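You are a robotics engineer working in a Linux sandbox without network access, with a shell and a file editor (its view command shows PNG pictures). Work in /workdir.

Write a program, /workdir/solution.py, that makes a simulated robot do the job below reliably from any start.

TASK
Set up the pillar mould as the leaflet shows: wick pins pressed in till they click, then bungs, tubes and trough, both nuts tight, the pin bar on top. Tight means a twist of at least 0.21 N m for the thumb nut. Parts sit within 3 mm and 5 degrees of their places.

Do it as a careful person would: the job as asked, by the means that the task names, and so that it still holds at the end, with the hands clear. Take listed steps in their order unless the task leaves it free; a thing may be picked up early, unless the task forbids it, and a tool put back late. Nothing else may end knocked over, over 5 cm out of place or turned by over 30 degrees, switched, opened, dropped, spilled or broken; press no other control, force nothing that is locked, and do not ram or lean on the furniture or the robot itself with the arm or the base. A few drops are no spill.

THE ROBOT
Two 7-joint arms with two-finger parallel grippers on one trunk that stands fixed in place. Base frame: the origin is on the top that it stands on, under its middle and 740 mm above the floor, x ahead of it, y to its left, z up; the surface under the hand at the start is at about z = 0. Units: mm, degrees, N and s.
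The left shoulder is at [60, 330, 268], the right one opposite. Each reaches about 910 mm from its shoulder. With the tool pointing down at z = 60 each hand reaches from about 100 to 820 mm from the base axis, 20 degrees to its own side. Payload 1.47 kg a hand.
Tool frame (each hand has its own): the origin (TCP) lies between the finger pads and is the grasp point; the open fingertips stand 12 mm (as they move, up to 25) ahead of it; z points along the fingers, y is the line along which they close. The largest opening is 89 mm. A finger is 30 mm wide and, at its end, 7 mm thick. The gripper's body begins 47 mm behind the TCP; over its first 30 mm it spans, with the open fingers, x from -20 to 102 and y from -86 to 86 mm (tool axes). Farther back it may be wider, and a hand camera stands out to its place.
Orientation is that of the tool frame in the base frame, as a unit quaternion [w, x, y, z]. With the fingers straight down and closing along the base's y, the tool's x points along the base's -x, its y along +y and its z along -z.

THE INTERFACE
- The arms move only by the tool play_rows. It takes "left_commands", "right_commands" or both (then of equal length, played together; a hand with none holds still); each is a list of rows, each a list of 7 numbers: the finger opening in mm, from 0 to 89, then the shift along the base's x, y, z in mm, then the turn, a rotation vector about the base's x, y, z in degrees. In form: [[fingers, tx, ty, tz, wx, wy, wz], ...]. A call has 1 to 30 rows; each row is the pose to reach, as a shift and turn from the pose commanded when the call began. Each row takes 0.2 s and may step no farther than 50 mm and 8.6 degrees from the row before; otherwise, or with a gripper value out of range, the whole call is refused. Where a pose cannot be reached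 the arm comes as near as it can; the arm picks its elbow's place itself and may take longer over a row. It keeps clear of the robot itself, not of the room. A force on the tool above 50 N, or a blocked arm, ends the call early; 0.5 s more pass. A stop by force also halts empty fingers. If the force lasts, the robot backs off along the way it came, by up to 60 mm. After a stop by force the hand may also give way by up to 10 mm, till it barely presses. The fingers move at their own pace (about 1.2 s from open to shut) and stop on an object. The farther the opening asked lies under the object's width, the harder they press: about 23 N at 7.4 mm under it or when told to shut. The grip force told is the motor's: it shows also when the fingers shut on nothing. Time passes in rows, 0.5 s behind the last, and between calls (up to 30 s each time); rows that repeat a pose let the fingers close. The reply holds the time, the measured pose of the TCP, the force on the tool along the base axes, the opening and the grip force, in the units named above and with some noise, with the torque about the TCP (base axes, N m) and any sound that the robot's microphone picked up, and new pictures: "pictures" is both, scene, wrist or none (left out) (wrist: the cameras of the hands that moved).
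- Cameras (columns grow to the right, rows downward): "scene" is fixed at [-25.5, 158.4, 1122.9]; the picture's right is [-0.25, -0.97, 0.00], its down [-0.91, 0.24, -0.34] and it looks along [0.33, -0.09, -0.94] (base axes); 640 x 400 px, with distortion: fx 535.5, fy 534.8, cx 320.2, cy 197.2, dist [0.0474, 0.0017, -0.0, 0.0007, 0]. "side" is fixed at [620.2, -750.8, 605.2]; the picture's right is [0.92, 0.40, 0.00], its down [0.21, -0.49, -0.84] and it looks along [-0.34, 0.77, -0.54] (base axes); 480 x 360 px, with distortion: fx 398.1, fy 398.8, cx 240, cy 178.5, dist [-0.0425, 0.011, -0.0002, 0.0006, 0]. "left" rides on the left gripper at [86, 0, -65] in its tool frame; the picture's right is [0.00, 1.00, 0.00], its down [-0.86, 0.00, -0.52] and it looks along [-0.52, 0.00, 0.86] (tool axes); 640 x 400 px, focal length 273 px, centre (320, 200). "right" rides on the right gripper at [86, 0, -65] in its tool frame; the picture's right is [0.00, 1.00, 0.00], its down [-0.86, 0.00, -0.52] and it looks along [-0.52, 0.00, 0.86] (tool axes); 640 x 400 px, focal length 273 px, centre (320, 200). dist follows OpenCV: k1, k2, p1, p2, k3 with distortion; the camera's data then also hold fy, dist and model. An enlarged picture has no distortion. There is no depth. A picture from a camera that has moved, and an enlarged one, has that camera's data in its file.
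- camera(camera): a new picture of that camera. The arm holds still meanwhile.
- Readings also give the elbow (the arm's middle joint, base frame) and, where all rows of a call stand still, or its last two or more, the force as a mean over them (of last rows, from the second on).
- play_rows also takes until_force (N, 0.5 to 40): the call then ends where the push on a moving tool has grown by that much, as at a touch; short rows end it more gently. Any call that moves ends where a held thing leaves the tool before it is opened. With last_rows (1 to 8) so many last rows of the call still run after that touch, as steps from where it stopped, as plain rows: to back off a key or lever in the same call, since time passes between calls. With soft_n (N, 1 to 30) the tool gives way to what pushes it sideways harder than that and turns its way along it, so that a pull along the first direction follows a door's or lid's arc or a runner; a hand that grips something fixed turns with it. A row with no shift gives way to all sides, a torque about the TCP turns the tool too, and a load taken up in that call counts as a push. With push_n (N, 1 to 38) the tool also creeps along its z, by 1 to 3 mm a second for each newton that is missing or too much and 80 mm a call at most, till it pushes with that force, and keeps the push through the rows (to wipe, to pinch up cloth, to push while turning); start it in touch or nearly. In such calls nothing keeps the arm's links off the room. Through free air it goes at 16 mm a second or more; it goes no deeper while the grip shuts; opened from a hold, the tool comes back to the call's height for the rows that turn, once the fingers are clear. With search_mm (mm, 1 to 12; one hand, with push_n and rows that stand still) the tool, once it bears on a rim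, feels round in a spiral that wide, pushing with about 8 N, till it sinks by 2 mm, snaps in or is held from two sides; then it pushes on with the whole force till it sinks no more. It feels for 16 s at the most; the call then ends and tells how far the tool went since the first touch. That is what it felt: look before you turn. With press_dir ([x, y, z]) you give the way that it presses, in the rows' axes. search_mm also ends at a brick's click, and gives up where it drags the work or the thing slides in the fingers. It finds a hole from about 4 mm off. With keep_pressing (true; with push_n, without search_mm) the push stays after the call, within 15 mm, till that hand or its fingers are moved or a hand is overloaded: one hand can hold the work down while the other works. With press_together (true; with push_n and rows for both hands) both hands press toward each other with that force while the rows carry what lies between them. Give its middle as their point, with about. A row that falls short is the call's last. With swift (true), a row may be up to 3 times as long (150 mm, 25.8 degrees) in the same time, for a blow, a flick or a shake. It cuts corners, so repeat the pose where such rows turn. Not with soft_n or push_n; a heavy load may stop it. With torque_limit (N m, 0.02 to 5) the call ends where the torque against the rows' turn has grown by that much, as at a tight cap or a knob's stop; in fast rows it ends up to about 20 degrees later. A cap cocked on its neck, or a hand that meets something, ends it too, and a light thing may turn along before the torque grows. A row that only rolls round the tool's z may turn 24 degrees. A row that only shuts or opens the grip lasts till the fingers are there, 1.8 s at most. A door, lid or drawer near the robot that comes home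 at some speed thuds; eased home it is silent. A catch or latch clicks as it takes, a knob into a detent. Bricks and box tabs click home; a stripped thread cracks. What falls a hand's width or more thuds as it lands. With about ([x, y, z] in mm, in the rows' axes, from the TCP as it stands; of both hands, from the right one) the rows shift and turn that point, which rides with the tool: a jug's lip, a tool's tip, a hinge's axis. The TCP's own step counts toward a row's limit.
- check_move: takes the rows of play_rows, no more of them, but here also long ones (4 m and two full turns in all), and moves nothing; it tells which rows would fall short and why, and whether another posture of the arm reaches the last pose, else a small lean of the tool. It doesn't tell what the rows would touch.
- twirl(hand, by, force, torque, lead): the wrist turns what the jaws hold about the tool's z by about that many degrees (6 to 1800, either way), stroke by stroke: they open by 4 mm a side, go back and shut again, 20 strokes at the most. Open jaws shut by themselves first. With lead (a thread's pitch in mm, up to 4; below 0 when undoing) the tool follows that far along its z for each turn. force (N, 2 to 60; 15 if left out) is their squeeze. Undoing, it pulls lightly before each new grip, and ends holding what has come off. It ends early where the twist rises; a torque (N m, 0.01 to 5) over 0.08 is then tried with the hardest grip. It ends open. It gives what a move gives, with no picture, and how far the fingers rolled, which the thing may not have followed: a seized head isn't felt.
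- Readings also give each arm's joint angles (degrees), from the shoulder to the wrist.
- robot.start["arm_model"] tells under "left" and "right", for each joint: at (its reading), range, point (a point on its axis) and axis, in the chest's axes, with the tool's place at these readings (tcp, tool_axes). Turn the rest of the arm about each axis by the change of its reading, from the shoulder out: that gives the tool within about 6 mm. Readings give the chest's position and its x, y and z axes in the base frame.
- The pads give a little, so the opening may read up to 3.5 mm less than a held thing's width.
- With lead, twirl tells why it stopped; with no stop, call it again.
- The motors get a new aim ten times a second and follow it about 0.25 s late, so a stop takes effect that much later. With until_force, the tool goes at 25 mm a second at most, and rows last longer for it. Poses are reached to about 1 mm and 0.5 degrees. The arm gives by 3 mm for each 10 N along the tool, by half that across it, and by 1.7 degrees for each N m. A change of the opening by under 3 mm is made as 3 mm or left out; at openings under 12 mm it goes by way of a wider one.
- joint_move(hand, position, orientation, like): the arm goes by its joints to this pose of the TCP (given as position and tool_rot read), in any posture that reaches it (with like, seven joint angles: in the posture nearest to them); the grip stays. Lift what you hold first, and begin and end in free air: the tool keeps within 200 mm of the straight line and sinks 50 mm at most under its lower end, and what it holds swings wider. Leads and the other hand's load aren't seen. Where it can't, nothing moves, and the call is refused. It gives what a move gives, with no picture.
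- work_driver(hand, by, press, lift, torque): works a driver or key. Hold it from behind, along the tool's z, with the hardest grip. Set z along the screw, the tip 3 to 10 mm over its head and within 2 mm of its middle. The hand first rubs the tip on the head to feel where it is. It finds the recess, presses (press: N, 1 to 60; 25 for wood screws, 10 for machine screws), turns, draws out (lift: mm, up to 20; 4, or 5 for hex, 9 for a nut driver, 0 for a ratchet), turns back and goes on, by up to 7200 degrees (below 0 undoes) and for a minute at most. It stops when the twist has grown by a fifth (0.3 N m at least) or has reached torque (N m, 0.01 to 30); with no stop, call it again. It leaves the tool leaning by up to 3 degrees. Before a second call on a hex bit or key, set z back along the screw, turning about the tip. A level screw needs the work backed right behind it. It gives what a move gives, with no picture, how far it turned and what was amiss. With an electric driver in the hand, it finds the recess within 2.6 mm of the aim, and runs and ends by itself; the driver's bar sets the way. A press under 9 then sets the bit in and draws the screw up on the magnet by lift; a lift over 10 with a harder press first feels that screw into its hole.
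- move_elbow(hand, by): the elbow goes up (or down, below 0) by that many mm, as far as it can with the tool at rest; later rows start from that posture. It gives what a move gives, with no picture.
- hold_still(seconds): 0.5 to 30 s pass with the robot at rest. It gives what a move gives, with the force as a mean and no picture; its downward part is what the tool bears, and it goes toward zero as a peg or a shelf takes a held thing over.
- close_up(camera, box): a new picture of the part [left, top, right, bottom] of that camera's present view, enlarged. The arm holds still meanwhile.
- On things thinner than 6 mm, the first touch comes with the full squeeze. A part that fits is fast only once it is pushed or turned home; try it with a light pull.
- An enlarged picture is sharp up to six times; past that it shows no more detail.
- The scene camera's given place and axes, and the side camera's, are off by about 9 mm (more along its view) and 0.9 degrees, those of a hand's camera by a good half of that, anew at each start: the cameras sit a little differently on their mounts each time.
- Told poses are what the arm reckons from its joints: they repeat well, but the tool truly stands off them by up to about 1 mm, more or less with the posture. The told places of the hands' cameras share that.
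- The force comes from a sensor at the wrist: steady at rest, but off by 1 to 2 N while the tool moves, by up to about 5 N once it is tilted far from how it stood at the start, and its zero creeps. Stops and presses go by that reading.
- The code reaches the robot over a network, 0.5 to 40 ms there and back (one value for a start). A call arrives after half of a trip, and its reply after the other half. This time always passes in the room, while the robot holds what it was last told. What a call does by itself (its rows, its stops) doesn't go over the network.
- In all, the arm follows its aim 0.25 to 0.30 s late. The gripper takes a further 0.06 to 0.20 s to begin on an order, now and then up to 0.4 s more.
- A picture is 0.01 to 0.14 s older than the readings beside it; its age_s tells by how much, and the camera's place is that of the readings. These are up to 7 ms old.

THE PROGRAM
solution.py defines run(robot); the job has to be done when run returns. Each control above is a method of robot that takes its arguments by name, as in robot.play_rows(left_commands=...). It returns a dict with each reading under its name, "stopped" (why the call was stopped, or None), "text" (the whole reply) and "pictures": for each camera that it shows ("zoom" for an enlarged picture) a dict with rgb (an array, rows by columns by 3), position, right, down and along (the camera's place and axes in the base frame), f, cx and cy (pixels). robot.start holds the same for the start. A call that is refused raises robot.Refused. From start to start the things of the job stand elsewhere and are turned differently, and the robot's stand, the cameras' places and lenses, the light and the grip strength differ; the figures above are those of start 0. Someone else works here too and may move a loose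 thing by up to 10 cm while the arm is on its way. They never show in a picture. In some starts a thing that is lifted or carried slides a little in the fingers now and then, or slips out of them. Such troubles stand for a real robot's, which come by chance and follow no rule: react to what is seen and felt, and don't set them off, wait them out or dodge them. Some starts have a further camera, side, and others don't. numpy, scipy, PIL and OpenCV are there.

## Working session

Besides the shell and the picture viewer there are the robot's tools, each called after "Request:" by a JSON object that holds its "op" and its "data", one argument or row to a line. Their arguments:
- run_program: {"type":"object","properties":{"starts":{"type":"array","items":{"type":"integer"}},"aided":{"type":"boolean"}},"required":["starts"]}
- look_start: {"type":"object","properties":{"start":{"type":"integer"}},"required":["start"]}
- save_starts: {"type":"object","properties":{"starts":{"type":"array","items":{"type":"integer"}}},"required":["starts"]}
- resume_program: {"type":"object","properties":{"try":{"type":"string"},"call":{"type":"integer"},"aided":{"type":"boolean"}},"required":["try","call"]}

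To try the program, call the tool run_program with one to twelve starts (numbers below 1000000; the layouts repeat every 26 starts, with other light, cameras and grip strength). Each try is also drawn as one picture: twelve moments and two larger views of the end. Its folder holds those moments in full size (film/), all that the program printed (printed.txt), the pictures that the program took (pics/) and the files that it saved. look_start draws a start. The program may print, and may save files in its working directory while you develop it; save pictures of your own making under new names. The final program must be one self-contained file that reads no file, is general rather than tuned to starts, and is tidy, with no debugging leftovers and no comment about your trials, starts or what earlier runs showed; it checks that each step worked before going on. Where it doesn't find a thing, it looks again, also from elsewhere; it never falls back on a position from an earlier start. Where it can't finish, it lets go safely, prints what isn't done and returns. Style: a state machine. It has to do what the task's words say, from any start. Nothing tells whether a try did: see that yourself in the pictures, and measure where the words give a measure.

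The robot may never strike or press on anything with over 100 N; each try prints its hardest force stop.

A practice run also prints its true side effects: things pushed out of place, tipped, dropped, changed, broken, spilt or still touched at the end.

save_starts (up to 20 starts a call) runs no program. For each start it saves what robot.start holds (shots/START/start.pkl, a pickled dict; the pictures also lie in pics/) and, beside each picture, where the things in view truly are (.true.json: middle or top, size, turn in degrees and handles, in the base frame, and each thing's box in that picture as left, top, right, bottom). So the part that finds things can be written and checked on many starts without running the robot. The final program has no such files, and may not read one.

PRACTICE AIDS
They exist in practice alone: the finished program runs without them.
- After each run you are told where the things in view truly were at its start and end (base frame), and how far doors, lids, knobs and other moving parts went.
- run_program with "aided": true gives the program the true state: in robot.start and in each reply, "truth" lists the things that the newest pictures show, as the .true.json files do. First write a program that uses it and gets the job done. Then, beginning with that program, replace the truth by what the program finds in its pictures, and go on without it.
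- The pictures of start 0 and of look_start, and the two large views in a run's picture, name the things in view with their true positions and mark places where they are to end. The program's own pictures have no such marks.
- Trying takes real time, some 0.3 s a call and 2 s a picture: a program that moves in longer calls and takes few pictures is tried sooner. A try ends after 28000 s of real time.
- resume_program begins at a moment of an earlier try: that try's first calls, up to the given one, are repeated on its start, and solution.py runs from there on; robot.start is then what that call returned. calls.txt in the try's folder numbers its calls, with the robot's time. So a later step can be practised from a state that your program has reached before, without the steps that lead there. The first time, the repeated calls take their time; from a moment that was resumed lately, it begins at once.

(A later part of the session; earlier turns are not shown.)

```bash
cd /workdir; cat src/e_room.py
```

```text
# ---------------------------------------------------------------- the room and the plans

def hand_boxes(opening):
    """The gripper as boxes in the tool frame that run back from it: least and most x, most y, and most z."""
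    inner, reach = opening / 2, finger_reach(opening)
    corner, behind = (np.interp(opening, [0, 28, 62, 89], values) for values in ([56, 65, 78, 87], [40, 44, 56, 68]))
    return np.array([
        [-16, 16, inner + 8, reach], [-16, 16, inner + 13, reach - 9], [-16, 16, inner + 18, reach - 38],  # fingers
        [-8, 8, (inner + 18 + corner) / 2, (reach - behind) / 2 - 12], [-8, 8, corner, 8 - behind],        # their links
        [-22, 22, 50, -47], [-38, 38, 52, -90], [-56, 0, 17, -80], [-48, 48, 48, -150],                    # the body
        [75, 108, 22, -63], [0, 108, 15, -98]]).T                                                          # the camera


HAND_CORNERS = np.array([(x, y, front) for low_x, high_x, half_y, front in (*hand_boxes(70).T, (75, 108, 22, -120))
                         for x in (low_x, high_x) for y in (-half_y, half_y)])


def hand_gaps(points, tool, opening):
    """How far each of these points, given from the TCP, stays from the gripper and from its way there."""
    low_x, high_x, half_y, front = hand_boxes(opening)
    x, y, z = np.moveaxis(points @ tool, -1, 0)[..., None]
    beyond = np.stack([np.maximum(low_x - x, x - high_x), np.abs(y) - half_y, np.maximum(z - front, -300 - z)])
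    return (np.linalg.norm(np.maximum(beyond, 0), axis=0) + np.minimum(beyond.max(0), 0)).min(-1)


def hand_clearance(points, place, tool, opening):
    return float(hand_gaps(points - place, tool, opening).min(initial=99))


def hand_depths(tool, opening):
    """How far the fingertips, and the rest of the gripper, reach under the TCP."""
    low_x, high_x, _, front = hand_boxes(opening)
    depths = -front * tool[2, 2] - np.minimum(low_x * tool[2, 0], high_x * tool[2, 0])
    return depths[0], depths[3:].max()


def grasp_path(thing, tool):
    """The TCP's places on its way to grip a thing: at carrying height, just over it, and at the grip."""
    kind = thing.kind
    grip = thing.point(z=kind.tip) - tool @ [-19 * tool[2, 0], 0, finger_reach(kind.gap)]
    over = grip + max(30, kind.height - kind.tip + 14) * UP
    return np.array([over + tool[:, 2] * max(CARRY_HEIGHT - over[2], 0) / tool[2, 2], over, grip])


def load_clearance(points, thing, tool):
    """How far these points stay from a thing that is drawn away along a leaning tool."""
    high, over, grip = grasp_path(thing, tool)
    points = points[:, None] - (np.linspace(over, high, 16) - grip)
    beside, under = np.maximum(thing.outline_distance(points), 0), np.minimum(points[..., 2] - thing.centre[2], 0)
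    return float(np.hypot(beside, under).min(initial=99))


class Room:
    """What is known of the table: the mould, the loose things, the leaflet and the wall."""

    def __init__(self, hands):
        self.hands, self.base, self.block, self.leaflet = hands, None, None, None
        self.edge, self.loose, self.fitted = COLUMNS[0, 1] + 170, [], set()

    def seated(self, kind, slot, foot=None):
        return Thing(self.base.point(slot, kind.seat if foot is None else foot), self.base.yaw, kind)

    def ahead(self, kind):
        """The room as it will be when this kind's turn comes."""
        room, earlier = copy(self), ORDER[:ORDER.index(kind)]
        room.fitted = {(other, slot) for other in earlier for slot in other.slots}
        room.loose = [thing for thing in self.loose if thing.kind not in earlier]
        return room

    def standing(self):
        """Everything on the table but the leaflet."""
        mould = [self.seated(kind, slot) for kind, slots in ((POST, STUDS), (SOCKET, SOCKETS)) for slot in slots]
        return [thing for thing in (self.base, self.block, *mould, *(self.seated(*part) for part in self.fitted), *self.loose) if thing]

    def missing(self, kind):
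        """How many things of this kind are neither on the mould nor known to lie anywhere."""
        return len(kind.slots) - sum(thing.kind is kind for thing in self.standing())

    def accounts_for(self, found):
        """Whether what was taken for a thing is one that is known, the trough's rim, print on the leaflet, or rests on nothing."""
        others, middle = self.standing(), found.middle()
        offset = middle - self.leaflet_point(0, middle[2])
        printed = middle[2] > 10 and abs(offset @ heading(self.leaflet.yaw)) < 230 and -20 < offset @ heading(self.leaflet.yaw + 90) < 12
        rim = found.kind is PIN and 7 < middle[2] < 17 and self.base.outline_distance(middle) > 0 and any(
            other.kind is TROUGH and other.outline_distance(middle) < 20 and abs(wrap(other.yaw - found.yaw, 180)) < 12 for other in others)
        under = found.surface() if isinstance(found, Fallen) else found.surface() * [1, 1, 0] + found.centre[2] * UP
        borne = under[:, 2].min() < 7 or any(((other.outline_distance(under) < 14) & (under[:, 2] < other.surface()[:, 2].max() + 7)).any()
                                             for other in others)
        known = any(other.kind is found.kind and apart(other.middle(), middle) < 15 for other in others)
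        return known or rim or not borne or printed and not found.kind.long

    def leaflet_point(self, along, z):
        """A point on the leaflet's face, which leans back from its lower edge."""
        return self.leaflet.point(along, z, LEAFLET.width / 2 - 0.65 * z)

    def floor(self, place):
        """The height of the flat top that is under this place."""
        tops = [other.point(z=other.kind.height)[2] for other in self.standing() if other.kind.long and other.outline_distance(place) < 0]
        return max([top for top in tops if top < place[2] + 2], default=0.0)

    def settled(self, pin, pointing):
        """A lying pin as found, made level where it lies on a flat top, and turned to the way it is known to point."""
        middle, axis = pin.middle(), pin.axis
        level = self.floor(middle + 2 * UP) + PIN.width / 2
        if abs(pin.tilt() - 90) < 2.5 and middle[2] < level + 3:
            middle, axis = at(middle, level), heading(pin.yaw)
        axis = axis if axis @ pointing >= 0 else -axis
        return Fallen(middle - PIN.height / 2 * axis, bearing(axis), PIN, axis, min(axis @ pointing, 1.0))

    def obstacles(self, thing, known_as=None, within=230):
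        """Points on all that stands near this thing, but for itself and what it is threaded on."""
        points = [other.surface() for other in self.standing() if other is not known_as and (
            other.kind.long or other in self.loose or isinstance(thing, Fallen)
            or apart(other.centre, thing.centre) > max(thing.kind.width / 2 - 2, 3))]
        ring = heading(np.arange(0, 360, 12.0))
        for z in np.arange(10, 350, 20.0):
            points += [at(column, z) + (54 if 20 < z < 190 else 66) * ring for column in COLUMNS]
            points.append(z * UP + (52 if z < 120 else 30) * ring)
        along, z = (grid.ravel() for grid in np.meshgrid(np.arange(-150, 151, 15.0), np.arange(5, 350, 25.0)))
        points += [np.c_[thing.centre[0] + along, np.full(len(z), self.edge + WALL_GAP), z], np.c_[np.full(len(z), BACK_WALL), thing.centre[1] + along, z]]
        points.append(self.leaflet_point(*(grid.reshape(-1, 1) for grid in np.meshgrid(np.linspace(-220, 220, 45), np.linspace(0, 235, 24)))))
        points = np.vstack(points)
        return points[thing.outline_distance(points) < within]

    def arm_is_clear(self, hand, joints, corners=HAND_CORNERS):
        """Whether the arm at these angles keeps off the walls, the mast and the other arm's resting place."""
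        points, axes, tcp, tool = hand.chain.forward(joints)
        housings = np.vstack([points[[3, 5]] + 85 * np.abs(axes[[3, 5]]), tcp - 290 * tool[:, 2]]) + 50
        extremes = np.vstack([housings, tcp + corners @ tool.T])[:, :2]
        line = np.vstack([np.linspace(points[3], points[5], 5), points[6], tcp - 70 * tool[:, 2]])
        other = COLUMNS[(1 + hand.side) // 2]
        return ((extremes + 12 < [BACK_WALL, self.edge + WALL_GAP]).all()
                and np.hypot(line[:, 0], line[:, 1]).min() > 105 and np.hypot(*(line - other)[:, :2].T).min() > 245)

    def wrist_is_clear(self, hand, place, tool, obstacles):
        """Whether the wrist and forearm of a leaning hand keep off the table and these points."""
        points, axes, _, _ = hand.chain.forward(hand.posture(place, tool))
        balls = np.vstack([np.linspace(points[5], points[3], 6), points[5] + np.outer([-50, 50], axes[5]), place - 250 * tool[:, 2]])
        return min(balls[:, 2].min(), np.linalg.norm(obstacles[:, None] - balls, axis=-1).min(initial=99)) > 66

    def admits(self, hand, place, tool, corners=HAND_CORNERS):
        """Whether the arm can take this pose, with room for its elbow to swing aside where it is tightly folded."""
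        joints = hand.posture(place, tool)
        if joints is None or abs(joints[6]) > 162 or joints[3] < 38 or not self.arm_is_clear(hand, joints, corners):
            return False
        elbow = hand.chain.forward(joints)[0][3]
        sway = heading(bearing(elbow - hand.shoulder) + np.linspace(-1, 1, 9) * np.interp(joints[3], [168, 176], [0, 40]))
        return (hand.shoulder + apart(elbow, hand.shoulder) * sway)[:, 1].max() + 110 < self.edge + WALL_GAP

    def staging(self, hand, place, tool):
        """The nearest place from which the arm can swing freely, or None."""
        outward = hand.azimuth(place)
        shifts = [(length * (1 + abs(np.sin(np.radians(way)))), length * heading(outward + way))
                  for length in range(30, 300, 30) for way in range(0, 360, 30)]
        for _, shift in [(0, 0)] + sorted(shifts, key=lambda one: one[0]):
            spot = place + shift
            if (spot[0] > 150 and min(apart(spot, column) for column in COLUMNS) > 265
                    and apart(spot, hand.shoulder) < 620
                    and all(self.admits(hand, place + share * shift, tool) for share in (1, 0.7, 0.5, 0.3)[:1 + 3 * np.any(shift)])):
                return spot
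        return None

    def outlook(self, hand, outward, radius=380.0, lean=-15.0):
        """A pose high over the table, turned outward by this much or as nearly as the room allows."""
        for angle in sorted(range(-80, 75, 5), key=lambda angle: abs(angle - outward)):
            angle *= hand.side
            place, tool = at(hand.shoulder + radius * heading(angle), 380), attitude(angle + 180, lean)
            if self.admits(hand, place, tool):
                break
        return place, tool


@dataclass
class Plan:
    """Which hand takes which thing, how its tool stands at both ends, and how much room that leaves."""
    hand: Hand
    thing: Thing
    lean: float
    yaw: float
    end_yaw: float
    room: float
    spot: Thing = None      # where the thing is set down on the way; None where it goes to the mould

    @property
    def end_lean(self):
        return self.lean


@dataclass
class Rescue(Plan):
    """A plan for a fallen thing, which the hand grips low down and tips toward upright."""
    grip: np.ndarray = None
    opening: float = 0.0
    tipping: float = 0.0
    drop: np.ndarray = None     # the TCP's place when the thing or a finger meets what it is put on
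    slot: float = None          # the socket that a pin goes to

    @property
    def end_lean(self):
        return self.lean + self.tipping


@dataclass
class Shove(Plan):
    """A plan to push a thing into the open with the shut fingers, or to draw it there by its top."""
    start: np.ndarray = None
    stroke: np.ndarray = None
    on_top: bool = False


class Planner:
    """Chooses grips that keep the hand clear of everything, and a stop on the way where one is needed."""
    LEAST, FAIR, AMPLE = 2.0, 6.0, 14.0
    LEANS = (0.0, -15.0, 15.0, -30.0, 30.0, 40.0)

    LOWEST = {PIN: -2.0, BUNG: 72.0}    # how low the foot of a held part is taken, where that is not its seat

    def __init__(self, room, refused):
        self.room, self.refused = room, refused

    def was_refused(self, hand, thing, lean, yaw, within=25):
        return any(hand is who and lean == how and apart(thing.middle(), where) < 15 and abs(wrap(yaw - way)) < within
                   for who, how, where, way in self.refused)

    def stance(self, hand, thing, lean, yaws, points):
        """The roomiest of these yaws at which the hand reaches the thing, as (room, yaw), or None."""
        if not 70 < apart(thing.centre, hand.shoulder) < 740:
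            return None
        ranked = []
        for yaw in yaws:
            if not self.was_refused(hand, thing, lean, yaw, 10):
                tool = attitude(yaw, lean)
                free = hand_clearance(points, grasp_path(thing, tool)[2], tool, thing.kind.opening)
                room = min(self.AMPLE, free, load_clearance(points, thing, tool) if lean and thing in self.room.loose else 99)
                ranked.append((room + 0.3 * min(free, 19) - 0.02 * abs(wrap(yaw - hand.azimuth(thing.centre) - 180)), room, yaw))
        for _, room, yaw in sorted(ranked, reverse=True):
            tool = attitude(yaw, lean)
            high, over, grip = grasp_path(thing, tool)
            if (room >= self.LEAST and all(self.room.admits(hand, place, tool) for place in (grip, high, over, (over + high) / 2))
                    and self.room.staging(hand, high, tool) is not None):
                return room, yaw
        return None

    def vantages(self, place):
        """A hand, and three of its poses from which it sees this place from well apart."""
        best = (0.0, None, ())
        for hand in sorted(self.room.hands, key=lambda hand: abs(apart(place, hand.shoulder) - 330)):
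            poses = []
            for yaw, back in product(hand.azimuth(place) + 180 + np.arange(-140, 141, 20), (110, 200, 20)):
                spot, tool = at(place - back * heading(yaw), CARRY_HEIGHT), attitude(yaw)
                eye = spot + tool @ CAMERA_AT
                if (min(apart(point, column) for point in np.linspace(place, eye, 12) for column in COLUMNS) > 65
                        and min(apart(spot, column) for column in COLUMNS) > 200 and np.hypot(*spot[:2]) > 150
                        and self.room.admits(hand, spot, tool) and self.room.staging(hand, spot, tool) is not None):
                    poses.append((spot, tool, eye, abs(back - 110) + 0.1 * abs(apart(spot, hand.shoulder) - 380)))
            for trio in combinations(poses, 3):
                spread = min(250, *(apart(a[2], b[2]) for a, b in combinations(trio, 2))) - 0.2 * sum(one[3] for one in trio)
                best = max(best, (spread, hand, [one[:2] for one in trio]), key=lambda choice: choice[0])
            if best[0] > 190:
                break
        return best[1:]

    def on_mould(self, thing):
        """A plan to grip a thing that is on the mould."""
        ways = (0, 180) if thing.kind.long else (30, -30, 150, -150)
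        for hand in sorted(self.room.hands, key=lambda hand: abs(apart(thing.centre, hand.shoulder) - 380)):
            stance = self.stance(hand, thing, 0.0, [thing.yaw + way for way in ways], np.zeros((0, 3)))
            if stance:
                return Plan(hand, thing, 0.0, stance[1], stance[1], stance[0])
        raise Stuck("the mould is out of reach")

    def leans(self, kind):
        return self.LEANS[:3] if kind.long else self.LEANS

    def pick_yaws(self, thing):
        if thing.kind is PIN:
            return [thing.yaw + way for way in range(0, 360, 15) if abs(wrap(way, 180)) > 20]
        return [thing.yaw, thing.yaw + 180] if thing.kind.long else list(range(0, 360, 15))

    def direct(self, thing, slot, known_as=None):
        """The best plan that takes the thing straight to its place on the mould, or None."""
        kind, plans = thing.kind, []
        target = self.room.seated(kind, slot, self.LOWEST.get(kind))
        here = self.room.obstacles(thing, known_as or thing)
        there = self.room.obstacles(target) if not kind.long else np.zeros((0, 3))
        ways = (0, 180) if kind.long else (30, -30, 150, -150) if kind is not NUT else (60, -60, 120, -120)
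        for lean in self.leans(kind) if kind is PIN or kind.long else (0.0,):
            for hand in self.room.hands:
                pick = self.stance(hand, thing, lean, self.pick_yaws(thing), here)
                fit = pick and self.stance(hand, target, lean, [target.yaw + way for way in ways], there)
                if pick and not kind.long and (not fit or fit[0] < self.FAIR):
                    fit = self.stance(hand, target, lean, target.yaw + np.arange(0, 360, 15), there)
                if fit:
                    plans.append(Plan(hand, thing, lean, pick[1], fit[1], pick[0]))
            if any(plan.room >= self.FAIR for plan in plans):
                break
        return max(plans, default=None, key=lambda plan: plan.room - 0.02 * max(
            apart(place, plan.hand.shoulder) for place in (thing.centre, target.centre)))

    def spots(self, thing, margin=20):
        """Free places on the table for this thing to stand, the nearest first."""
        base = self.room.base
        spots = [Thing(base.point(along, 0, across), base.yaw, thing.kind)
                 for along in range(-450, 451, 25) for across in range(-240, 241, 15)]
        fallen = [other for other in self.room.loose if isinstance(other, Fallen) and other is not thing]
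        for spot in sorted(spots, key=lambda spot: apart(spot.centre, thing.middle())):
            if (130 < spot.centre[0] < 540 and min(apart(spot.centre, column) for column in COLUMNS) > 250
                    and spot.surface()[:, 1].max() < self.room.edge - 60 - margin
                    and all(spot.outline_distance(other.surface()).min() > 80 for other in fallen)
                    and spot.outline_distance(self.room.obstacles(spot, thing)).min(initial=99) > margin):
                yield spot

    def landings(self, hand, thing, lean):
        """Free places where this hand can stand the thing, each with the tool's yaw there."""
        for spot in self.spots(thing):
            drop = self.stance(hand, spot, lean, self.pick_yaws(spot), self.room.obstacles(spot, thing))
            if drop and drop[0] >= self.FAIR:
                yield spot, drop[1]

    def relay(self, thing, slot, least):
        """A plan that sets the thing down where it can be taken to the mould when its turn comes, or None."""
        here = self.room.obstacles(thing, thing)
        later = Planner(self.room.ahead(thing.kind), self.refused) if thing.kind.long else self
        for lean in self.leans(thing.kind):
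            for hand in sorted(self.room.hands, key=lambda hand: apart(thing.centre, hand.shoulder)):
                pick = self.stance(hand, thing, lean, self.pick_yaws(thing), here)
                for spot, yaw in self.landings(hand, thing, lean) if pick and pick[0] >= least else ():
                    onward = later.direct(spot, slot, thing)
                    if onward and onward.room >= self.FAIR + 4:
                        return Plan(hand, thing, lean, pick[1], yaw, pick[0], spot)
        return None

    def make_room(self, kind):
        """A plan that moves a long thing which the growing mould would put out of reach, or None."""
        for thing in self.room.loose:
            if thing.kind.long and ORDER.index(thing.kind) > ORDER.index(kind):
                plan = Planner(self.room.ahead(thing.kind), self.refused).direct(thing, 0.0)
                if not plan or plan.room < self.FAIR:
                    plan = self.relay(thing, 0.0, self.FAIR if kind in (PIN, BUNG) else self.LEAST)
                    if plan:
                        return plan
        return None

    def plan(self, kind, slot):
        """The best way to bring a thing of this kind to this place on the mould, or None."""
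        target = self.room.seated(kind, slot)
        things = sorted((thing for thing in self.room.loose if thing.kind is kind and not isinstance(thing, Fallen)),
                        key=lambda thing: apart(thing.centre, target.centre))
        best = None
        for thing in things:
            plan = self.direct(thing, slot)
            if plan and (not best or plan.room - abs(plan.lean) > best.room - abs(best.lean)):
                best = plan
            if best and best.room >= self.AMPLE and not best.lean:
                break
        if kind is PIN or best and best.room >= self.FAIR:
            return best
        leasts = (self.FAIR,) if best else (self.FAIR, self.LEAST)
        return next(filter(None, (self.relay(thing, slot, least) for least in leasts for thing in things)), best)
```

```bash
cd /workdir; cat src/e_upright.py; cat src/a_geometry.py
```

```text
class Rescuer(Planner):
    """Plans for things that have fallen: stand them up, or first lay them where there is room for that."""
    STATIONS = {PIN: (105, 118, 90, 67, 40, 25, 12), BUNG: (3,), TUBE: (62, 45, 75, 25), NUT: (18,)}    # where along it a part is gripped
    SINKS = {PIN: (12, 8, 5), BUNG: (13, 8, 3, -1.5), TUBE: (13, 8, 3, -2), NUT: (12, 8, 2, -2)}    # how far the fingertips go under that
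    TIPPINGS = {PIN: (0,), BUNG: (12, 28), TUBE: (0,), NUT: (0, 10)}                            # how far from upright it may be left

    def turns(self, thing):
        """Ways to hold and tip the thing, as (cost, yaw, lean, tipping, whether that raises it)."""
        tilt, kind = thing.tilt(), thing.kind
        across = [(thing.yaw, 1), (thing.yaw + 180, -1)]
        every = [(yaw, way) for yaw in range(0, 360, 20) for way in (1, -1)]
        amounts = [(0, 85), (4, 70)] if tilt > 135 else [(short / 4, max(tilt - short, 0)) for short in self.TIPPINGS[kind]]
        for lean in (35, 25, 15, 0, -15, -30, -45, -55) + (45, 8, -8) * (kind is PIN):
            for (yaw, way), (cost, amount) in product(every if tilt > 160 else across, amounts):
                end = lean + way * amount
                if -66 < end < 60 and (thing.sure > 0.7 or kind is not PIN):
                    yield cost + max(abs(lean + 8), abs(end + 8)) / 5 - 9, yaw, lean, way * amount, True
            for yaw, way in every[::2] if kind in BORES else across:
                askew = abs(wrap(yaw - thing.yaw, 180)) * (tilt < 160)
                yield 25 + abs(lean) / 4 + 0.1 * askew, yaw, lean, way * (tilt - 90) * (kind is PIN), False

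    def is_firm(self, thing, pad, tool, raises):
        """Whether the pads have enough of the thing when its gripped point is at this place from the fingertips."""
        if thing.kind is PIN:
            shaft = pad + np.arange(-30, 30)[:, None] * (thing.axis @ tool)
            return np.count_nonzero((np.abs(shaft[:, 0]) < 15) & (shaft[:, 2] < 0)) > 13
        return abs(pad[0]) < 12.5 and pad[2] < -3 or not (pad[0] or raises)

    def grips(self, thing):
        """Plans without a hand or an end for every grip that clears the things round it, the best first."""
        kind, points, ranked = thing.kind, self.room.obstacles(thing, thing, 180), []
        for side in (thing, thing.end_for_end()) if kind is TUBE else (thing,):
            for (cost, yaw, lean, tipping, raises), station in product(self.turns(side), self.STATIONS[kind]):
                if raises and station < {PIN: 85, TUBE: 40}.get(kind, 0):
                    continue
                tool, point = attitude(yaw, lean), side.point(z=station)
                deepest = max(point[2] - self.room.floor(point) - 1.5, 2)
                cost += abs(station - (self.STATIONS[kind][0] if raises else kind.height / 2)) / 8
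                sinks = {min(sink, deepest) for sink in self.SINKS[kind]}
                for sink, play, slide in product(sinks, (14, 8), (0, -7, 7) if kind in BORES else (0,)):
                    inset, opening = sink / (abs(tool[2, 0]) - tool[2, 2]), kind.width + play
                    pad = np.array([np.sign(lean) * (15 - inset), 0, -inset]) + slide * heading(yaw) @ tool
                    grip = point - tool @ (pad + [0, 0, finger_reach(kind.width)])
                    if self.is_firm(side, pad, tool, raises) and grip[2] - hand_depths(tool, opening)[1] > 8:
                        room = min(hand_clearance(points[points[:, 2] > point[2] - sink + 0.5], grip, tool, opening), 10)
                        if room >= 1.5:
                            ranked.append((cost - room + (abs(slide) - play - sink) / 2,
                                           Rescue(None, side, lean, yaw, 0.0, room, None, grip, opening, tipping)))
        return [plan for _, plan in sorted(ranked, key=lambda one: one[0])]

    def allows(self, hand, place, tool, points):
        """Whether the hand can come straight down to this pose."""
        high = at(place, CARRY_HEIGHT)
        return (all(self.room.admits(hand, spot, tool, np.zeros(3)) for spot in (place, high))
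                and min(hand_clearance(points, place + rise * UP, tool, 20) for rise in (40, 70, 100)) > 0
                and self.room.wrist_is_clear(hand, place, tool, points) and self.room.staging(hand, high, tool) is not None)

    def moved(self, plan, tool):
        """The held thing with the TCP at the origin and the tool turned to this attitude."""
        spin = tool @ attitude(plan.yaw, plan.lean).T
        return Fallen(spin @ (plan.thing.centre - plan.grip), bearing(spin @ plan.thing.axis), plan.thing.kind, spin @ plan.thing.axis)

    def into_socket(self, plan):
        for slot in sorted((slot for slot in SOCKETS if (PIN, slot) not in self.room.fitted), key=abs):
            target = self.room.seated(PIN, slot)
            points = self.room.obstacles(target, None, 400)
            for way in (90, -90, 70, -70, 110, -110, 50, -50, 130, -130, 30, -30, 150, -150):
                tool = attitude(target.yaw + way, plan.end_lean)
                place = target.centre - self.moved(plan, tool).centre
                if hand_clearance(points, place, tool, PIN.opening) > self.FAIR and self.allows(plan.hand, place, tool, points):
                    return replace(plan, end_yaw=target.yaw + way, slot=slot)
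        return None

    def onto_rest(self, plan, known_as):
        """A plan that lays the pin across a long thing, where the fingers can get a deep enough grip to raise it."""
        rests = [other for other in (self.room.block, *self.room.loose) if other.kind.long]
        places = [(rest, share * min(rest.kind.length - 60, 200), rest.yaw + way) for share, way, rest in
                  product((0.1, -0.1, 0.3, -0.3, 0.5, -0.5), (90, -90, 60, -60, 120, -120), rests)]
        for rest, along, yaw in sorted(places, key=lambda one: abs(wrap(one[2] - one[0].yaw - 90, 180)) - one[0].kind.width / 4):
            middle = rest.point(along, rest.kind.height + PIN.width / 2)
            laid = Fallen(middle - PIN.height / 2 * heading(yaw), yaw, PIN, heading(yaw), 1.0)
            points, end_yaw = self.room.obstacles(laid, known_as, 400), yaw + plan.yaw - plan.thing.yaw
            tool, above = attitude(end_yaw, plan.end_lean), points[points[:, 2] > middle[2] - 1.5]
            drop = middle - self.moved(plan, tool).middle()
            if (laid.outline_distance(above).min() > 20 and hand_clearance(above, drop, tool, plan.opening + 6) > self.FAIR
                    and hand_clearance(points, drop + 2 * UP, tool, plan.opening) > 0 and self.allows(plan.hand, drop, tool, points)):
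                room = copy(self.room)
                room.loose = [other for other in room.loose if other is not known_as] + [laid]
                if Rescuer(room, self.refused).rescue(laid, onward=True):
                    return replace(plan, end_yaw=end_yaw, spot=laid, drop=drop)
        return None

    def onto_table(self, plan, known_as):
        hand = plan.hand
        tried = [where for _, _, where, _ in self.refused] + [known_as.middle()]
        within_reach = (spot for spot in self.spots(known_as, 50) if 200 < apart(spot.centre, hand.shoulder) < 560
                        and (plan.tipping or min(apart(spot.centre, where) for where in tried) > 70))
        for spot in islice(within_reach, 0, 60, 3):
            points, outward = self.room.obstacles(spot, known_as, 400), hand.azimuth(spot.centre)
            aligned = outward + 180 if plan.tipping else outward + plan.yaw - plan.thing.yaw
            for yaw in aligned + np.array([0, 35, -35, 70, -70]):
                tool = attitude(yaw, plan.end_lean)
                held, (tips, body) = self.moved(plan, tool), hand_depths(tool, plan.opening)
                drop = at(spot.centre - held.middle(), max(tips, -held.surface()[:, 2].min()))
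                if (drop[2] - body > 6 and hand_clearance(points, drop, tool, plan.opening) > self.FAIR
                        and self.allows(hand, drop, tool, points)):
                    return replace(plan, end_yaw=yaw, spot=spot, drop=drop)
        return None

    def rescue(self, thing, onward=False):
        """The best plan for this fallen thing, or None; onward asks for one that takes a pin straight to a socket."""
        points, failed = self.room.obstacles(thing, thing, 400), Counter()
        hands = sorted(self.room.hands, key=lambda hand: abs(apart(thing.middle(), hand.shoulder) - 380))
        for grip, hand in product(self.grips(thing), hands):
            tool, attempt = attitude(grip.yaw, grip.lean), (hand, round(grip.yaw), grip.lean, grip.tipping)
            raised = self.moved(grip, attitude(0, grip.end_lean)).tilt() < 1
            if (failed[attempt] < 2 and (raised and grip.room > 4 or not onward) and apart(grip.grip, hand.shoulder) < 760
                    and not self.was_refused(hand, thing, grip.lean, grip.yaw)):
                failed[attempt] += 1
                plan = replace(grip, hand=hand)
                if self.allows(hand, plan.grip, tool, points):
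                    plan = self.onto_table(plan, thing) if thing.kind is not PIN else self.into_socket(plan) if raised else self.onto_rest(plan, thing)
                    if plan:
                        return plan
        return None

    def openings(self, thing, points):
        """Strokes that take the thing past what is round it to where there is more room, as (cost, bearing, length)."""
        under = points[(thing.outline_distance(points) < 0) & (points[:, 2] < thing.middle()[2] + 10), 2]
        level = max(thing.body()[:, 2].min() + 3, under.max(initial=0) + 1)
        beside = points[points[:, 2] > level]
        least = min(thing.outline_distance(beside).min(initial=0), 0) - 1.5
        for way in np.r_[0:360:20, thing.yaw + np.arange(0, 360, 90)]:
            for length in range(5, 80, 5):
                gaps, place = thing.outline_distance(beside - length * heading(way)), thing.middle() + length * heading(way)
                if gaps.min(initial=0) < least:
                    break
                if length in (20, 35, 55, 75) and place[0] > 40:
                    yield 0.1 * length - (gaps - 0.15 * np.minimum(beside[:, 2], 150)).min(initial=45), way, length

    def shove(self, thing):
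        """The best plan that moves a thing which cannot be gripped toward the open, or None."""
        points, body = self.room.obstacles(thing, thing, 400), thing.body()
        near = points[thing.outline_distance(points) < 230]
        hands = sorted(self.room.hands, key=lambda hand: abs(apart(thing.middle(), hand.shoulder) - 380))
        shares = (0.5, 0.15, 0.85) if isinstance(thing, Fallen) and thing.kind in FLANKS else (0.5,)
        options = [(cost + abs(lean) / 6 + 4 * bool(twist % 180) + 12 * abs(share - 0.5) + 1.2 * overlap, way, length, way + twist, lean, share, overlap)
                   for cost, way, length in sorted(self.openings(thing, near))[:24] for twist in (0, 90, 180, 270, 45, 135, 225, 315)
                   for lean in (0, 20, -20, 38, -38, -55) for share in shares for overlap in (0, 10, 22)]
        barred = set()
        for _, way, length, yaw, lean, share, overlap in sorted(options):
            tool, forward, point = attitude(yaw, lean), heading(way), thing.point(z=share * thing.kind.height)
            tip = tool @ [15 * np.sign(lean), 0, finger_reach(0)]
            lane = body[np.abs((body - point) @ heading(way + 90)) < 8]
            back = ((point - lane) @ forward).max() + 3 + 9 * abs(tool[:, 1] @ forward) + 16 * abs(tool[:, 0] @ forward) * (not lean) - overlap
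            low = max(self.room.floor(point) + 0.5, lane[:, 2].min() + 0.2 * thing.kind.width - 0.5)
            starts = at(point - back * forward, low) - tip + np.arange(0, 36 if overlap else 1, 3.0)[:, None] * UP
            free = hand_gaps(body - starts[:, None], tool, 0).min(1) > (-3 if overlap else 1)
            start = starts[free.argmax()]
            stroke = (min(length, 28) if free.argmax() else length + 3) * forward
            higher = near[near[:, 2] > start[2] + tip[2] - 0.3]
            if free.any() and start[2] - hand_depths(tool, 0)[1] > 8 and all(
                    hand_clearance(higher, start + part * stroke, tool, 0) > 1.5 for part in (0, 1, 0.33, 0.66)):
                for hand in hands:
                    attempt = hand, round(yaw % 360 / 10), lean
                    if attempt not in barred and not self.was_refused(hand, thing, lean, yaw):
                        barred.add(attempt)
                        if all(self.allows(hand, place, tool, points) for place in (start, start + stroke)):
                            return Shove(hand, thing, lean, yaw, yaw, 0.0, None, start, stroke, bool(free.argmax()))
        return None
"""Sets up the pillar mould: pins, bungs, tubes, trough, nuts and pin bar, in that order.

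Both hand cameras are calibrated on the mould's sockets, the table is surveyed, and a state
machine then fetches each part, fits it and checks it. Lengths are in mm, angles in degrees.
"""
import re
from collections import Counter
from copy import copy
from dataclasses import dataclass, replace
from functools import partial
from itertools import chain, combinations, cycle, islice, product

import cv2
import numpy as np
from scipy.ndimage import gaussian_filter, maximum_filter
from scipy.optimize import least_squares
from scipy.spatial.transform import Rotation

UP = np.array([0.0, 0.0, 1.0])
TOOL_DOWN = np.diag([-1.0, 1.0, -1.0])
CAMERA_AT = np.array([86.0, 0.0, -65.0])
CAMERA_AXES = np.array([[0.0, 1.0, 0.0], [-0.8561, 0.0, -0.5168], [-0.5168, 0.0, 0.8561]])
PICTURE, FOCAL = np.array([640, 400]), 273.0
COLUMNS = np.array([[60.0, 330.0, 0.0], [60.0, -330.0, 0.0]])
CARRY_HEIGHT = 285.0
BACK_WALL, WALL_GAP = 725.0, 22.0    # the wall ahead, and the gap between the table's left edge and the wall there


# ---------------------------------------------------------------- geometry

def turn(vector):
    return Rotation.from_rotvec(vector, degrees=True).as_matrix()


def turn_of(matrix):
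    return Rotation.from_matrix(matrix).as_rotvec(degrees=True)


def heading(degrees):
    angle = np.radians(degrees)
    return np.stack([np.cos(angle), np.sin(angle), np.zeros_like(angle)], -1)


def bearing(vector):
    return float(np.degrees(np.arctan2(vector[1], vector[0])))


def wrap(degrees, period=360.0):
    return (degrees + period / 2) % period - period / 2


def at(point, z):
    return np.array([point[0], point[1], z], float)


def apart(a, b):
    return float(np.hypot(a[0] - b[0], a[1] - b[1]))


def unit(vectors):
    return vectors / (np.linalg.norm(vectors, axis=-1, keepdims=True) + 1e-9)


def attitude(yaw, lean=0.0):
    """Fingers down, the camera looking toward yaw; a lean tips the fingers that way too."""
    return turn([0, 0, yaw]) @ turn([0, -lean, 0]) @ TOOL_DOWN


def yaw_of(tool):
    return bearing(tool[:, 1]) - 90


def finger_reach(gap):
    """How far the fingertips stand ahead of the TCP."""
    return float(np.interp(gap, [0, 12, 26, 40, 60, 75, 89], [24.4, 25.3, 25.1, 24.0, 20.9, 17.0, 12.0]))


@dataclass(eq=False)
class Pose:
    """Where something stands: the middle of its foot, and the direction of its length."""
    centre: np.ndarray
    yaw: float = 0.0

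    def point(self, along=0.0, z=0.0, across=0.0):
        return self.centre + along * heading(self.yaw) + across * heading(self.yaw + 90) + z * UP


# ---------------------------------------------------------------- the parts

def bright(colours):
    return colours[..., 0].copy()


def dark(colours):
    return -colours[..., 0]


def warm(colours):
    return (colours[..., 0] - colours[..., 2]) / (colours.sum(-1) + 30)


def ruddy(colours):
    return (colours[..., 0] - colours[..., 1]) / (colours.sum(-1) + 30)


@dataclass(frozen=True)
class Marks:
    """A row of level circles by which a thing is measured; shade falls outward across their rims."""
    places: tuple
    z: float
    radius: float
    shade: object


@dataclass(frozen=True, eq=False)
class Kind:
    """A thing's size and marks, how it is gripped and where it goes on the mould."""
    name: str
    length: float
    width: float
    height: float
    marks: Marks = None
    tip: float = 0.0        # the fingertips' height over its foot
    opening: float = 0.0    # of the fingers, before the grip
    gap: float = 0.0        # what the fingers read when they hold it
    slots: tuple = ()       # its places along the base
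    above: float = 0.0      # the height of its foot just before it meets the mould
    seat: float = 0.0       # the height of its foot when it is home

    @property
    def long(self):
        return self.length > self.width


SOCKETS, STUDS, MIDDLE = (-100.0, -50.0, 0.0, 50.0, 100.0), (-160.0, 160.0), (0.0,)
BASE = Kind("base", 360, 90, 12, Marks(SOCKETS, 22, 5.3, bright))
POST, SOCKET = Kind("post", 15, 15, 126), Kind("socket", 11, 11, 22)
LEAFLET = Kind("leaflet", 425, 24, 0)
BLOCK = Kind("block", 200, 39, 28, Marks((-80.0, -40.0, 0.0, 40.0, 80.0), 28, 2.7, dark))
PIN = Kind("pin", 4, 4, 135, None, 77.3, 24, 4, SOCKETS, 28, 12.5)
BUNG = Kind("bung", 34, 34, 20, Marks(MIDDLE, 20, 2.25, dark), 8.8, 42, 21, SOCKETS, 152, 12)
TUBE = Kind("tube", 32, 32, 90, Marks(MIDDLE, 90, 14, dark), 67.3, 48, 31, SOCKETS, 156, 16)
TROUGH = Kind("trough", 350, 52, 16, Marks(SOCKETS, 3.8, 11.6, warm), 3.6, 61, 52, MIDDLE, 155, 106)
NUT = Kind("nut", 30, 30, 24, Marks(MIDDLE, 24, 3.7, dark), 12.2, 46, 29, STUDS, 132, 111)
BAR = Kind("bar", 260, 18, 16, Marks(SOCKETS, 16, 3.4, dark), 4.5, 27, 18, MIDDLE, 154, 122)
ORDER = (PIN, BUNG, TUBE, TROUGH, NUT, BAR)
LYING_TUBE = Kind("lying tube", 90, 22, 24)
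PIN_FOOT = 6.0
RIMS = {PIN: ((0, 2), (135, 2)), BUNG: ((0, 17), (4, 17), (20, 10.5)), TUBE: ((0, 16), (90, 16)),
        NUT: ((0, 8.2), (12, 14.8), (24, 14.8))}    # the height and radius of the circles that span each round part
FLANGES = Marks(SOCKETS, 16, 17, ruddy)


@dataclass(eq=False)
class Thing(Pose):
    kind: Kind = None

    def middle(self):
        return self.point(z=self.kind.height / 2)

    def outline_distance(self, points):
        """How far these points lie outside its footprint."""
        offset = np.asarray(points, float)[..., :2] - self.centre[:2]
        if not self.kind.long:
            return np.linalg.norm(offset, axis=-1) - self.kind.width / 2
        beyond = np.abs(offset @ heading(self.yaw + np.array([0, 90]))[:, :2].T) - [self.kind.length / 2, self.kind.width / 2]
        return np.linalg.norm(np.maximum(beyond, 0), axis=-1) + np.minimum(beyond.max(-1), 0)

    def surface(self):
        """Points on its top and down its sides."""
        length, width, height = self.kind.length, self.kind.width, self.kind.height
        if self.kind.long:
            grid = np.meshgrid(*(np.linspace(-size / 2, size / 2, int(size / 9) + 2) for size in (length, width)))
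            return self.point(grid[0].reshape(-1, 1), height, grid[1].reshape(-1, 1))
        ring = width / 2 * heading(np.linspace(0, 360, int(width / 2.5) + 4, endpoint=False))
        return np.vstack([self.point(z=z) + ring for z in np.arange(height, 5, -20)] + [self.point(z=height)])

    def body(self):
        """Points all over it, down to its foot."""
        return np.vstack([self.surface() - share * min(self.kind.height, 20) * UP for share in (0, 0.45, 0.9)])


@dataclass(eq=False)
class Fallen(Thing):
    """A round part that does not stand upright; its axis runs from its foot to its top."""
    axis: np.ndarray = None
    sure: float = 0.0       # from 0 to 1: how well a pin's point has been told from its foot

    def point(self, along=0.0, z=0.0, across=0.0):
        return self.centre + z * self.axis

    def tilt(self):
        return float(np.degrees(np.arccos(np.clip(self.axis[2], -1, 1))))

    def end_for_end(self):
        return Fallen(self.point(z=self.kind.height), self.yaw + 180, self.kind, -self.axis, self.sure)

    def outline_distance(self, points):
        offset, run = (np.asarray(points, float) - self.centre)[..., :2], self.kind.height * self.axis[:2]
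        share = np.clip(offset @ run / (run @ run + 1e-6), 0, 1)
        return np.linalg.norm(offset - share[..., None] * run, axis=-1) - self.kind.width / 2

    def surface(self):
        side = heading(self.yaw + 90)
        ring = heading(np.arange(0, 360, 30.0))[:, :2] @ np.array([side, np.cross(self.axis, side)])
        heights, radii = np.array(RIMS[self.kind]).T
        return np.vstack([self.point(z=z) + np.interp(z, heights, radii) * ring
                          for z in np.linspace(0, self.kind.height, int(self.kind.height / 6) + 2)])

    body = surface
```

```bash
cd /workdir; cat dbg2.py until.txt inject.txt t45.py snap.py; cat brief.sh b.sh show.sh; ls runs | tail -30
```

```text
# ======== debugging harness (not part of the final program)
import pickle as _p, time as _t, traceback as _tb
def log(*a):
    with open('spy.txt','a') as f, np.printoptions(precision=1,suppress=True,linewidth=200): print('   #',*a,file=f)
class Spy:
    def __init__(s,r): s._r=r; s.start=r.start; s.Refused=r.Refused; s.n=0; s.t0=_t.time()
    def __getattr__(s,name):
        f=getattr(s._r,name)
        def g(**k):
            s.n+=1
            try: r=f(**k)
            except Exception as e:
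                open('spy.txt','a').write(f'{s.n} {name} REFUSED {e}\n'); raise
            h='left' if 'left_commands' in k or 'left' in (k.get('hand'),k.get('camera')) else 'right'
            extra=[l[:260].replace('the force on the tool changed by as much as was asked; the commanded pose now lies on the row\'s line, as far along as the tool got','TOUCH') for l in r['text'].split('\n') if not l.startswith(('left_','right_','chest','clock','left joints','right joints','head pan','hardest press','stops so far','taken','every row')) and 'of its own' not in l]
            opts=''.join(f' {a[:5]}={b}' for a,b in k.items() if not a.endswith('commands') and a not in('hand','camera','box','position','orientation','like'))
            s_=f"{s.n} {name[:6]} {h[0]}{opts}"
            if h+'_position' in r and name not in('camera','close_up','check_move'): s_+=f" t{r['clock']} {r[h+'_position']} F{r[h+'_force']} T{r[h+'_wrist_torque']} g{r[h+'_finger_gap']} J{[round(x) for x in r[h+'_joint angles']]}"
            if r.get('truth') and name in('camera','close_up'): _p.dump(r['truth'],open(f't{s.n:04d}.pkl','wb'))
            open('spy.txt','a').write(s_+(f' {extra}' if extra else '')+'\n')
            return r
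        return g
_look=Hand.look
def _look2(self,*a,**k):
    v=_look(self,*a,**k); d=dict(v.__dict__); d['rgb']=cv2.imencode('.jpg',v.rgb[...,::-1].astype('u1'),[1,96,cv2.IMWRITE_JPEG_SAMPLING_FACTOR,0x111111])[1].tobytes()
    v.n=self.robot.n; _p.dump(d,open(f'v{v.n:04d}.pkl','wb')); return v
Hand.look=_look2
def _fmt(p): return None if p is None else f'({p.centre[0]:.1f} {p.centre[1]:.1f} {p.centre[2]:.0f} {p.yaw:.1f})'
_fm=find_marks
def find_marks(view,pose,marks,slack):
    f=_fm(view,pose,marks,slack)
    _p.dump((pose.centre,pose.yaw,(marks.places,marks.z,marks.radius,marks.shade.__name__),slack),open(f'm{view.n:04d}.pkl','wb'))
    log('marks',view.n,f'r{marks.radius}',' '.join('%d:%.1f,%.1f'%(a,*(c-pose.point(a))[:2]) for a,c in f) or 'NONE'); return f
_se=search
def search(kind,views,*a):
    t=_t.time(); f=_se(kind,views,*a); log('search',kind.name,views[0].n,' '.join(_fmt(p) for p in f[:7]) or 'NONE'); return f
_lo=locate
def locate(kind,views,centre,half,st):
    f=_lo(kind,views,centre,half,st); log('NOTE' if half<100 or not f else '','locate',kind.name,[v.n for v in views],' '.join('%.0f,%.0f,%.0f/%.0f'%(*t.middle(),t.tilt() if isinstance(t,Fallen) else 0) for t in f[:3]) or 'NONE'); return f
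_pt=pointedness
def pointedness(v,e,o):
    r=_pt(v,e,o); _p.dump((e,o),open(f'e{v.n:04d}.pkl','wb')); log('NOTE pt',v.n,'%.1f'%r); return r
def _trace(name):
    f=getattr(Job,name)
    def g(self,*a,**k):
        r=f(self,*a,**k); P=self.plan
        if name=='choose' and r and P: log('PLAN',P.thing.kind.name,self.slot,P.hand.name,_fmt(P.thing),'lean',P.lean,'yaw %.0f %.0f room %.1f'%(P.yaw,P.end_yaw,P.room),'spot',_fmt(P.spot),'real %.0f'%(_t.time()-self.robot.t0),type(P).__name__,'end %.0f'%P.end_lean)
        if name=='lift': log('hold',self.hold.centre,'%.2f'%self.hold.yaw)
        if name=='has_slid' and r: log('NOTE slid')
        if name=='reseat': log('NOTE reseat',self.slot,r.__name__)
        if name=='sound_out_pin': log('NOTE out %.1f'%np.linalg.norm(self.hold.centre))
        if name=='calibrate': log('mount',a[0].mount,_fmt(self.room.base),self.room.edge)
        if name in STATES:
            log('>',name,'->',getattr(r,'__name__',r))
            _p.dump(self.snapshot(getattr(r,'__name__',None)),open(f's{self.robot.n:04d}.pkl','wb'))
        return r
    g.__name__=name; setattr(Job,name,g)
STATES=[n for n in 'survey choose approach grasp lift set_down slide carry feed press tighten let_go check inspect look_again recover reseat hunt take_up stand shove tell_ends'.split() if hasattr(Job,n)]
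for _n in STATES+['has_slid','press_tip','sound_out_pin','calibrate']:
    if hasattr(Job,_n): _trace(_n)
def _snap(self,state):
    R=self.room; T=lambda t: None if t is None else (t.centre,t.yaw,t.kind.name if hasattr(t,'kind') else None,getattr(t,'axis',None),getattr(t,"sure",0.0))
    return dict(state=state,base=T(R.base),block=T(R.block),leaflet=T(R.leaflet),edge=R.edge,loose=[T(t) for t in R.loose],fitted=[(k.name,s) for k,s in R.fitted],
                hands=[(h.mount,h.wood,h.opening,h in self.parked) for h in self.hands])
Job.snapshot=_snap
def restore(job,d):
    K={k.name:k for k in (BASE,BLOCK,LEAFLET)+ORDER}; R=job.room
    T=lambda t: None if t is None else Fallen(t[0],t[1],K[t[2]],*t[3:]) if len(t)>3 and t[3] is not None else Thing(t[0],t[1],K.get(t[2],LEAFLET))
    R.base,R.block,R.leaflet,R.edge=T(d['base']),T(d['block']),T(d['leaflet']),d['edge']; R.loose=[T(t) for t in d['loose']]; R.fitted={(K[k],s) for k,s in d['fitted']}
    for h,(m,w,o,p) in zip(job.hands,d['hands']):
        h.mount,h.wood,h.opening=m,w,o
        if p: job.parked.add(h)
def run(robot):
    job=Job(Spy(robot))
    if RESUME:
        restore(job,_p.loads(RESUME)); job.survey=lambda: job.choose
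    job.run(); log('END real %.0f'%(_t.time()-job.robot.t0))

_follow=Hand.follow
def _follow2(self,reply,place,tool,straight=True):
    way=place-self.aim; r=_follow(self,reply,place,tool,straight)
    if r: open('miss.txt','a').write(' '.join('%.2f'%x for x in (self.robot.n,self.side,straight,*way,*(self.place-place),*place))+'\n')
    return r
Hand.follow=_follow2
def until(job,cond,state=None):
    state=state or job.choose
    while state and not (state==job.choose and cond()):
        try: state=state()
        except Slipped: state=job.recover
import os
START=int(os.getcwd().split('start')[-1]); _rng=np.random.default_rng(START+SEED); DOOM=[None]; CLOCK=[0]
_read=Hand.read
def _read2(self,reply):
    CLOCK[0]=reply['clock']; _read(self,reply)
Hand.read=_read2
_lift=Job.lift
def lift(self):
    left=RATES.get(START,{}); k=self.kind.name; DOOM[0]=None
    if _rng.random()<left.get(k,0): DOOM[0]=CLOCK[0]+6; left[k]*=0.5
    return _lift(self)
Job.lift=lift
def _doomed(name):
    f=getattr(Hand,name)
    def g(self,*a,**k):
        if self.loaded and DOOM[0] and (CLOCK[0]>DOOM[0] or name=='swing'):
            DOOM[0]=None
            if name=='swing': self.move(self.aim+_rng.uniform(0.1,0.85)*(a[0]-self.aim))
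            log('NOTE inject'); self.grip(self.gap+8); raise Slipped
        return f(self,*a,**k)
    setattr(Hand,name,g)
for _n in ('move','swing'): _doomed(_n)
_grip=Hand.grip
def _grip2(self,o):
    DOOM[0]=None; _grip(self,o)
Hand.grip=_grip2
_count=Job.count
def _count2(self,step,most):
    if step.startswith('fitting') and _t.time()-self.robot.t0>CAP: raise Stuck('harness time cap')
    _count(self,step,most)
Job.count=_count2
def exp(job): job.run()
from snap import *
for run,n in (('051_start81',186),('051_start88',252),('051_start88',1355),('051_start90',363),('051_start92',402)):
    J,R,P=job_at(run,n)
    th=[t for t in R.loose if isinstance(t,Fallen)][0]; t0=time.time()
    G=P.grips(th); print(run,n,th.middle().round(),round(th.yaw),th.sure,'grips',len(G),'%.1fs'%(time.time()-t0), 'block',R.block.centre.round(),round(R.block.yaw),'leaflet',R.leaflet.centre.round())
    pts=R.obstacles(th,th,400); seen=set()
    for g in G:
        key=(round(g.yaw),g.lean,round(g.tipping))
        if key in seen: continue
        seen.add(key); tool=attitude(g.yaw,g.lean)
        if len(seen)>14: break
        print('  ',key,'st %.0f'%((g.grip+tool[:,2]*20-th.centre)@th.axis),'room %.1f'%g.room,'op',g.opening,[(h.name[0],[int(R.admits(h,s,tool,np.zeros(3))) for s in (g.grip,at(g.grip,285))],int(P.allows(h,g.grip,tool,pts))) for h in R.hands])
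    t0=time.time(); p=P.rescue(th); print('  ->',p and (p.hand.name,p.yaw,p.lean,p.tipping,p.spot and p.spot.middle().round()),'%.1fs'%(time.time()-t0))
from dv import *
class FR:
    def __init__(s,st): s.start=st
def job_at(run,n):
    D=glob.glob('runs/'+run+'*')[0]; s=int(D.split('start')[-1])
    f=[f for f in sorted(glob.glob(D+'/s0*.pkl')+glob.glob(D+'/s1*.pkl')) if int(f[-8:-4])<=n][-1]; d=pickle.load(open(f,'rb'))
    job=Job(FR(pickle.load(open(f'shots/{s%26}/start.pkl','rb')))); K={k.name:k for k in (BASE,BLOCK,LEAFLET)+ORDER}; R=job.room
    T=lambda t: None if t is None else Fallen(t[0],t[1],K[t[2]],*t[3:]) if len(t)>3 and t[3] is not None else Thing(t[0],t[1],K.get(t[2],LEAFLET))
    R.base,R.block,R.leaflet,R.edge=T(d['base']),T(d['block']),T(d['leaflet']),d['edge']; R.loose=[T(t) for t in d['loose']]; R.fitted={(K[k],s) for k,s in d['fitted']}
    return job,R,job.planner
#!/bin/bash
# brief.sh run : one line per plan
for D in "$@"; do echo "== $D"; python3 - $D <<'F'
import sys,re,glob
D=glob.glob('runs/'+sys.argv[1])[0]; out=[]; cur=''; n=0
for l in open(D+'/spy.txt'):
    m=re.match(r'(\d+) (\w+)',l)
    if m:
        n=m.group(1); z=re.search(r't[\d.]+ \[[^,]*, [^,]*, ([^\]]*)\]',l)
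        if 'TOUCH' in l: cur+=f' T{z.group(1)}'
        if 'left the tool' in l: pass
        if 'push_=' in l: cur+=' p' if not cur.endswith('p') else 'p'
        if 'twirl' in l: cur+=f' w{float(z.group(1)):.0f}'+('!' if 'rose to' in l else '')
        h=re.search(r'heard: ([^\']*)',l)
        if h: cur+=' '+h.group(1).upper()+'@'+n
        for k,t in (('REFUSED','REFUSED'),('out of reach','SHORT'),('fall short','chk-short'),('passed its limit','OVERLOAD'),('was blocked','BLOCKED'),('left the','LEFT')):
            if k in l: cur+=f' {t}@{n}'
    elif '# PLAN' in l:
        out.append(cur); p=l.split(); cur=f"{n}: {p[2]} {float(p[3]):.0f} {p[4][0]} ({float(p[5][1:]):.0f} {float(p[6]):.0f})"+(f" lean{float(p[10]):.0f}" if float(p[10]) else '')+(' RELAY' if p[17]!='None' else '')
    elif '# marks' in l and 'NONE' in l: cur+=f' nomark@{l.split()[2]}'
    elif '# search' in l and 'NONE' in l: cur+=f' no-{l.split()[2]}@{l.split()[3]}'
    elif '# slid' in l and 'None' not in l:
        v=[float(x) for x in re.findall(r'-?\d+\.\d*(?:e-?\d+)?',l)]
        if max(map(abs,v[:2]))>0.6 or abs(v[-1])>0.3: cur+=' slid(%.1f,%.1f,%.1f)@%s'%(v[0],v[1],v[-1],n)
    elif '# >' in l and re.search(r'(approach|grasp|check\w*|carry|lift) -> (choose|look_again|recover|\w*lost\w*)',l): cur+=' ['+l.split('> ',1)[1].strip().replace(' ','')+']'
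    elif '# NOTE' in l: cur+=' {'+l.split('NOTE')[1].strip()+'}'
    elif '# END' in l: cur+=' '+l.strip()[2:]
out.append(cur); print('\n'.join(o for o in out if o))
F
done
#!/bin/bash
# b.sh runs : only the unusual lines
for d in "$@"; do ./brief.sh $(basename $d) | sed -E 's/ \{pt [0-9]+ ([-0-9.]+)\}/ \1/g; s/locate //g' | grep -v -E '^[0-9]+: \w+ -?[0-9]+ [lr] \([-0-9 ]+\)( lean-?[0-9]+)?( RELAY)?( \[approach->choose\]| T[0-9.]+| p+| SNAP(, THUD)?@[0-9]+| THUD@[0-9]+| POP@[0-9]+| w[0-9]+!?)*$' | cut -c1-${W:-260}; done
#!/bin/bash
# show.sh from to [width]; env D=run dir
D=${D:-$(ls -d runs/* | tail -1)}
sed -E "s/.head pan, tilt: \[[^]]*\].,? ?//; s/ \[\]$//" $D/spy.txt | sed 's/T\[[^]]*\]//; s/J\[[^]]*\]//; s/play_r //; s/stopped in row//; s/([a-z]* hand)//; s/until=/u/; s/, / /g' | awk -v a=${1:-0} -v b=${2:-99999} '$1!="#"{n=$1} n>=a && n<=b' | grep -v -E '^[0-9]+ (close_|camera|check_) [lr]$' | cut -c1-${3:-150}
040_start59
041_start64
042_start0
043_start0
044_start0
045_start59
046_start54
047_start1
047_start2
047_start4
048_start28
048_start39
048_start47
049_start70
049_start71
049_start72
049_start73
050_start19
051_start100
051_start101
051_start102
051_start81
051_start85
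051_start86
051_start88
051_start90
051_start92
051_start94
051_start95
051_start97
```

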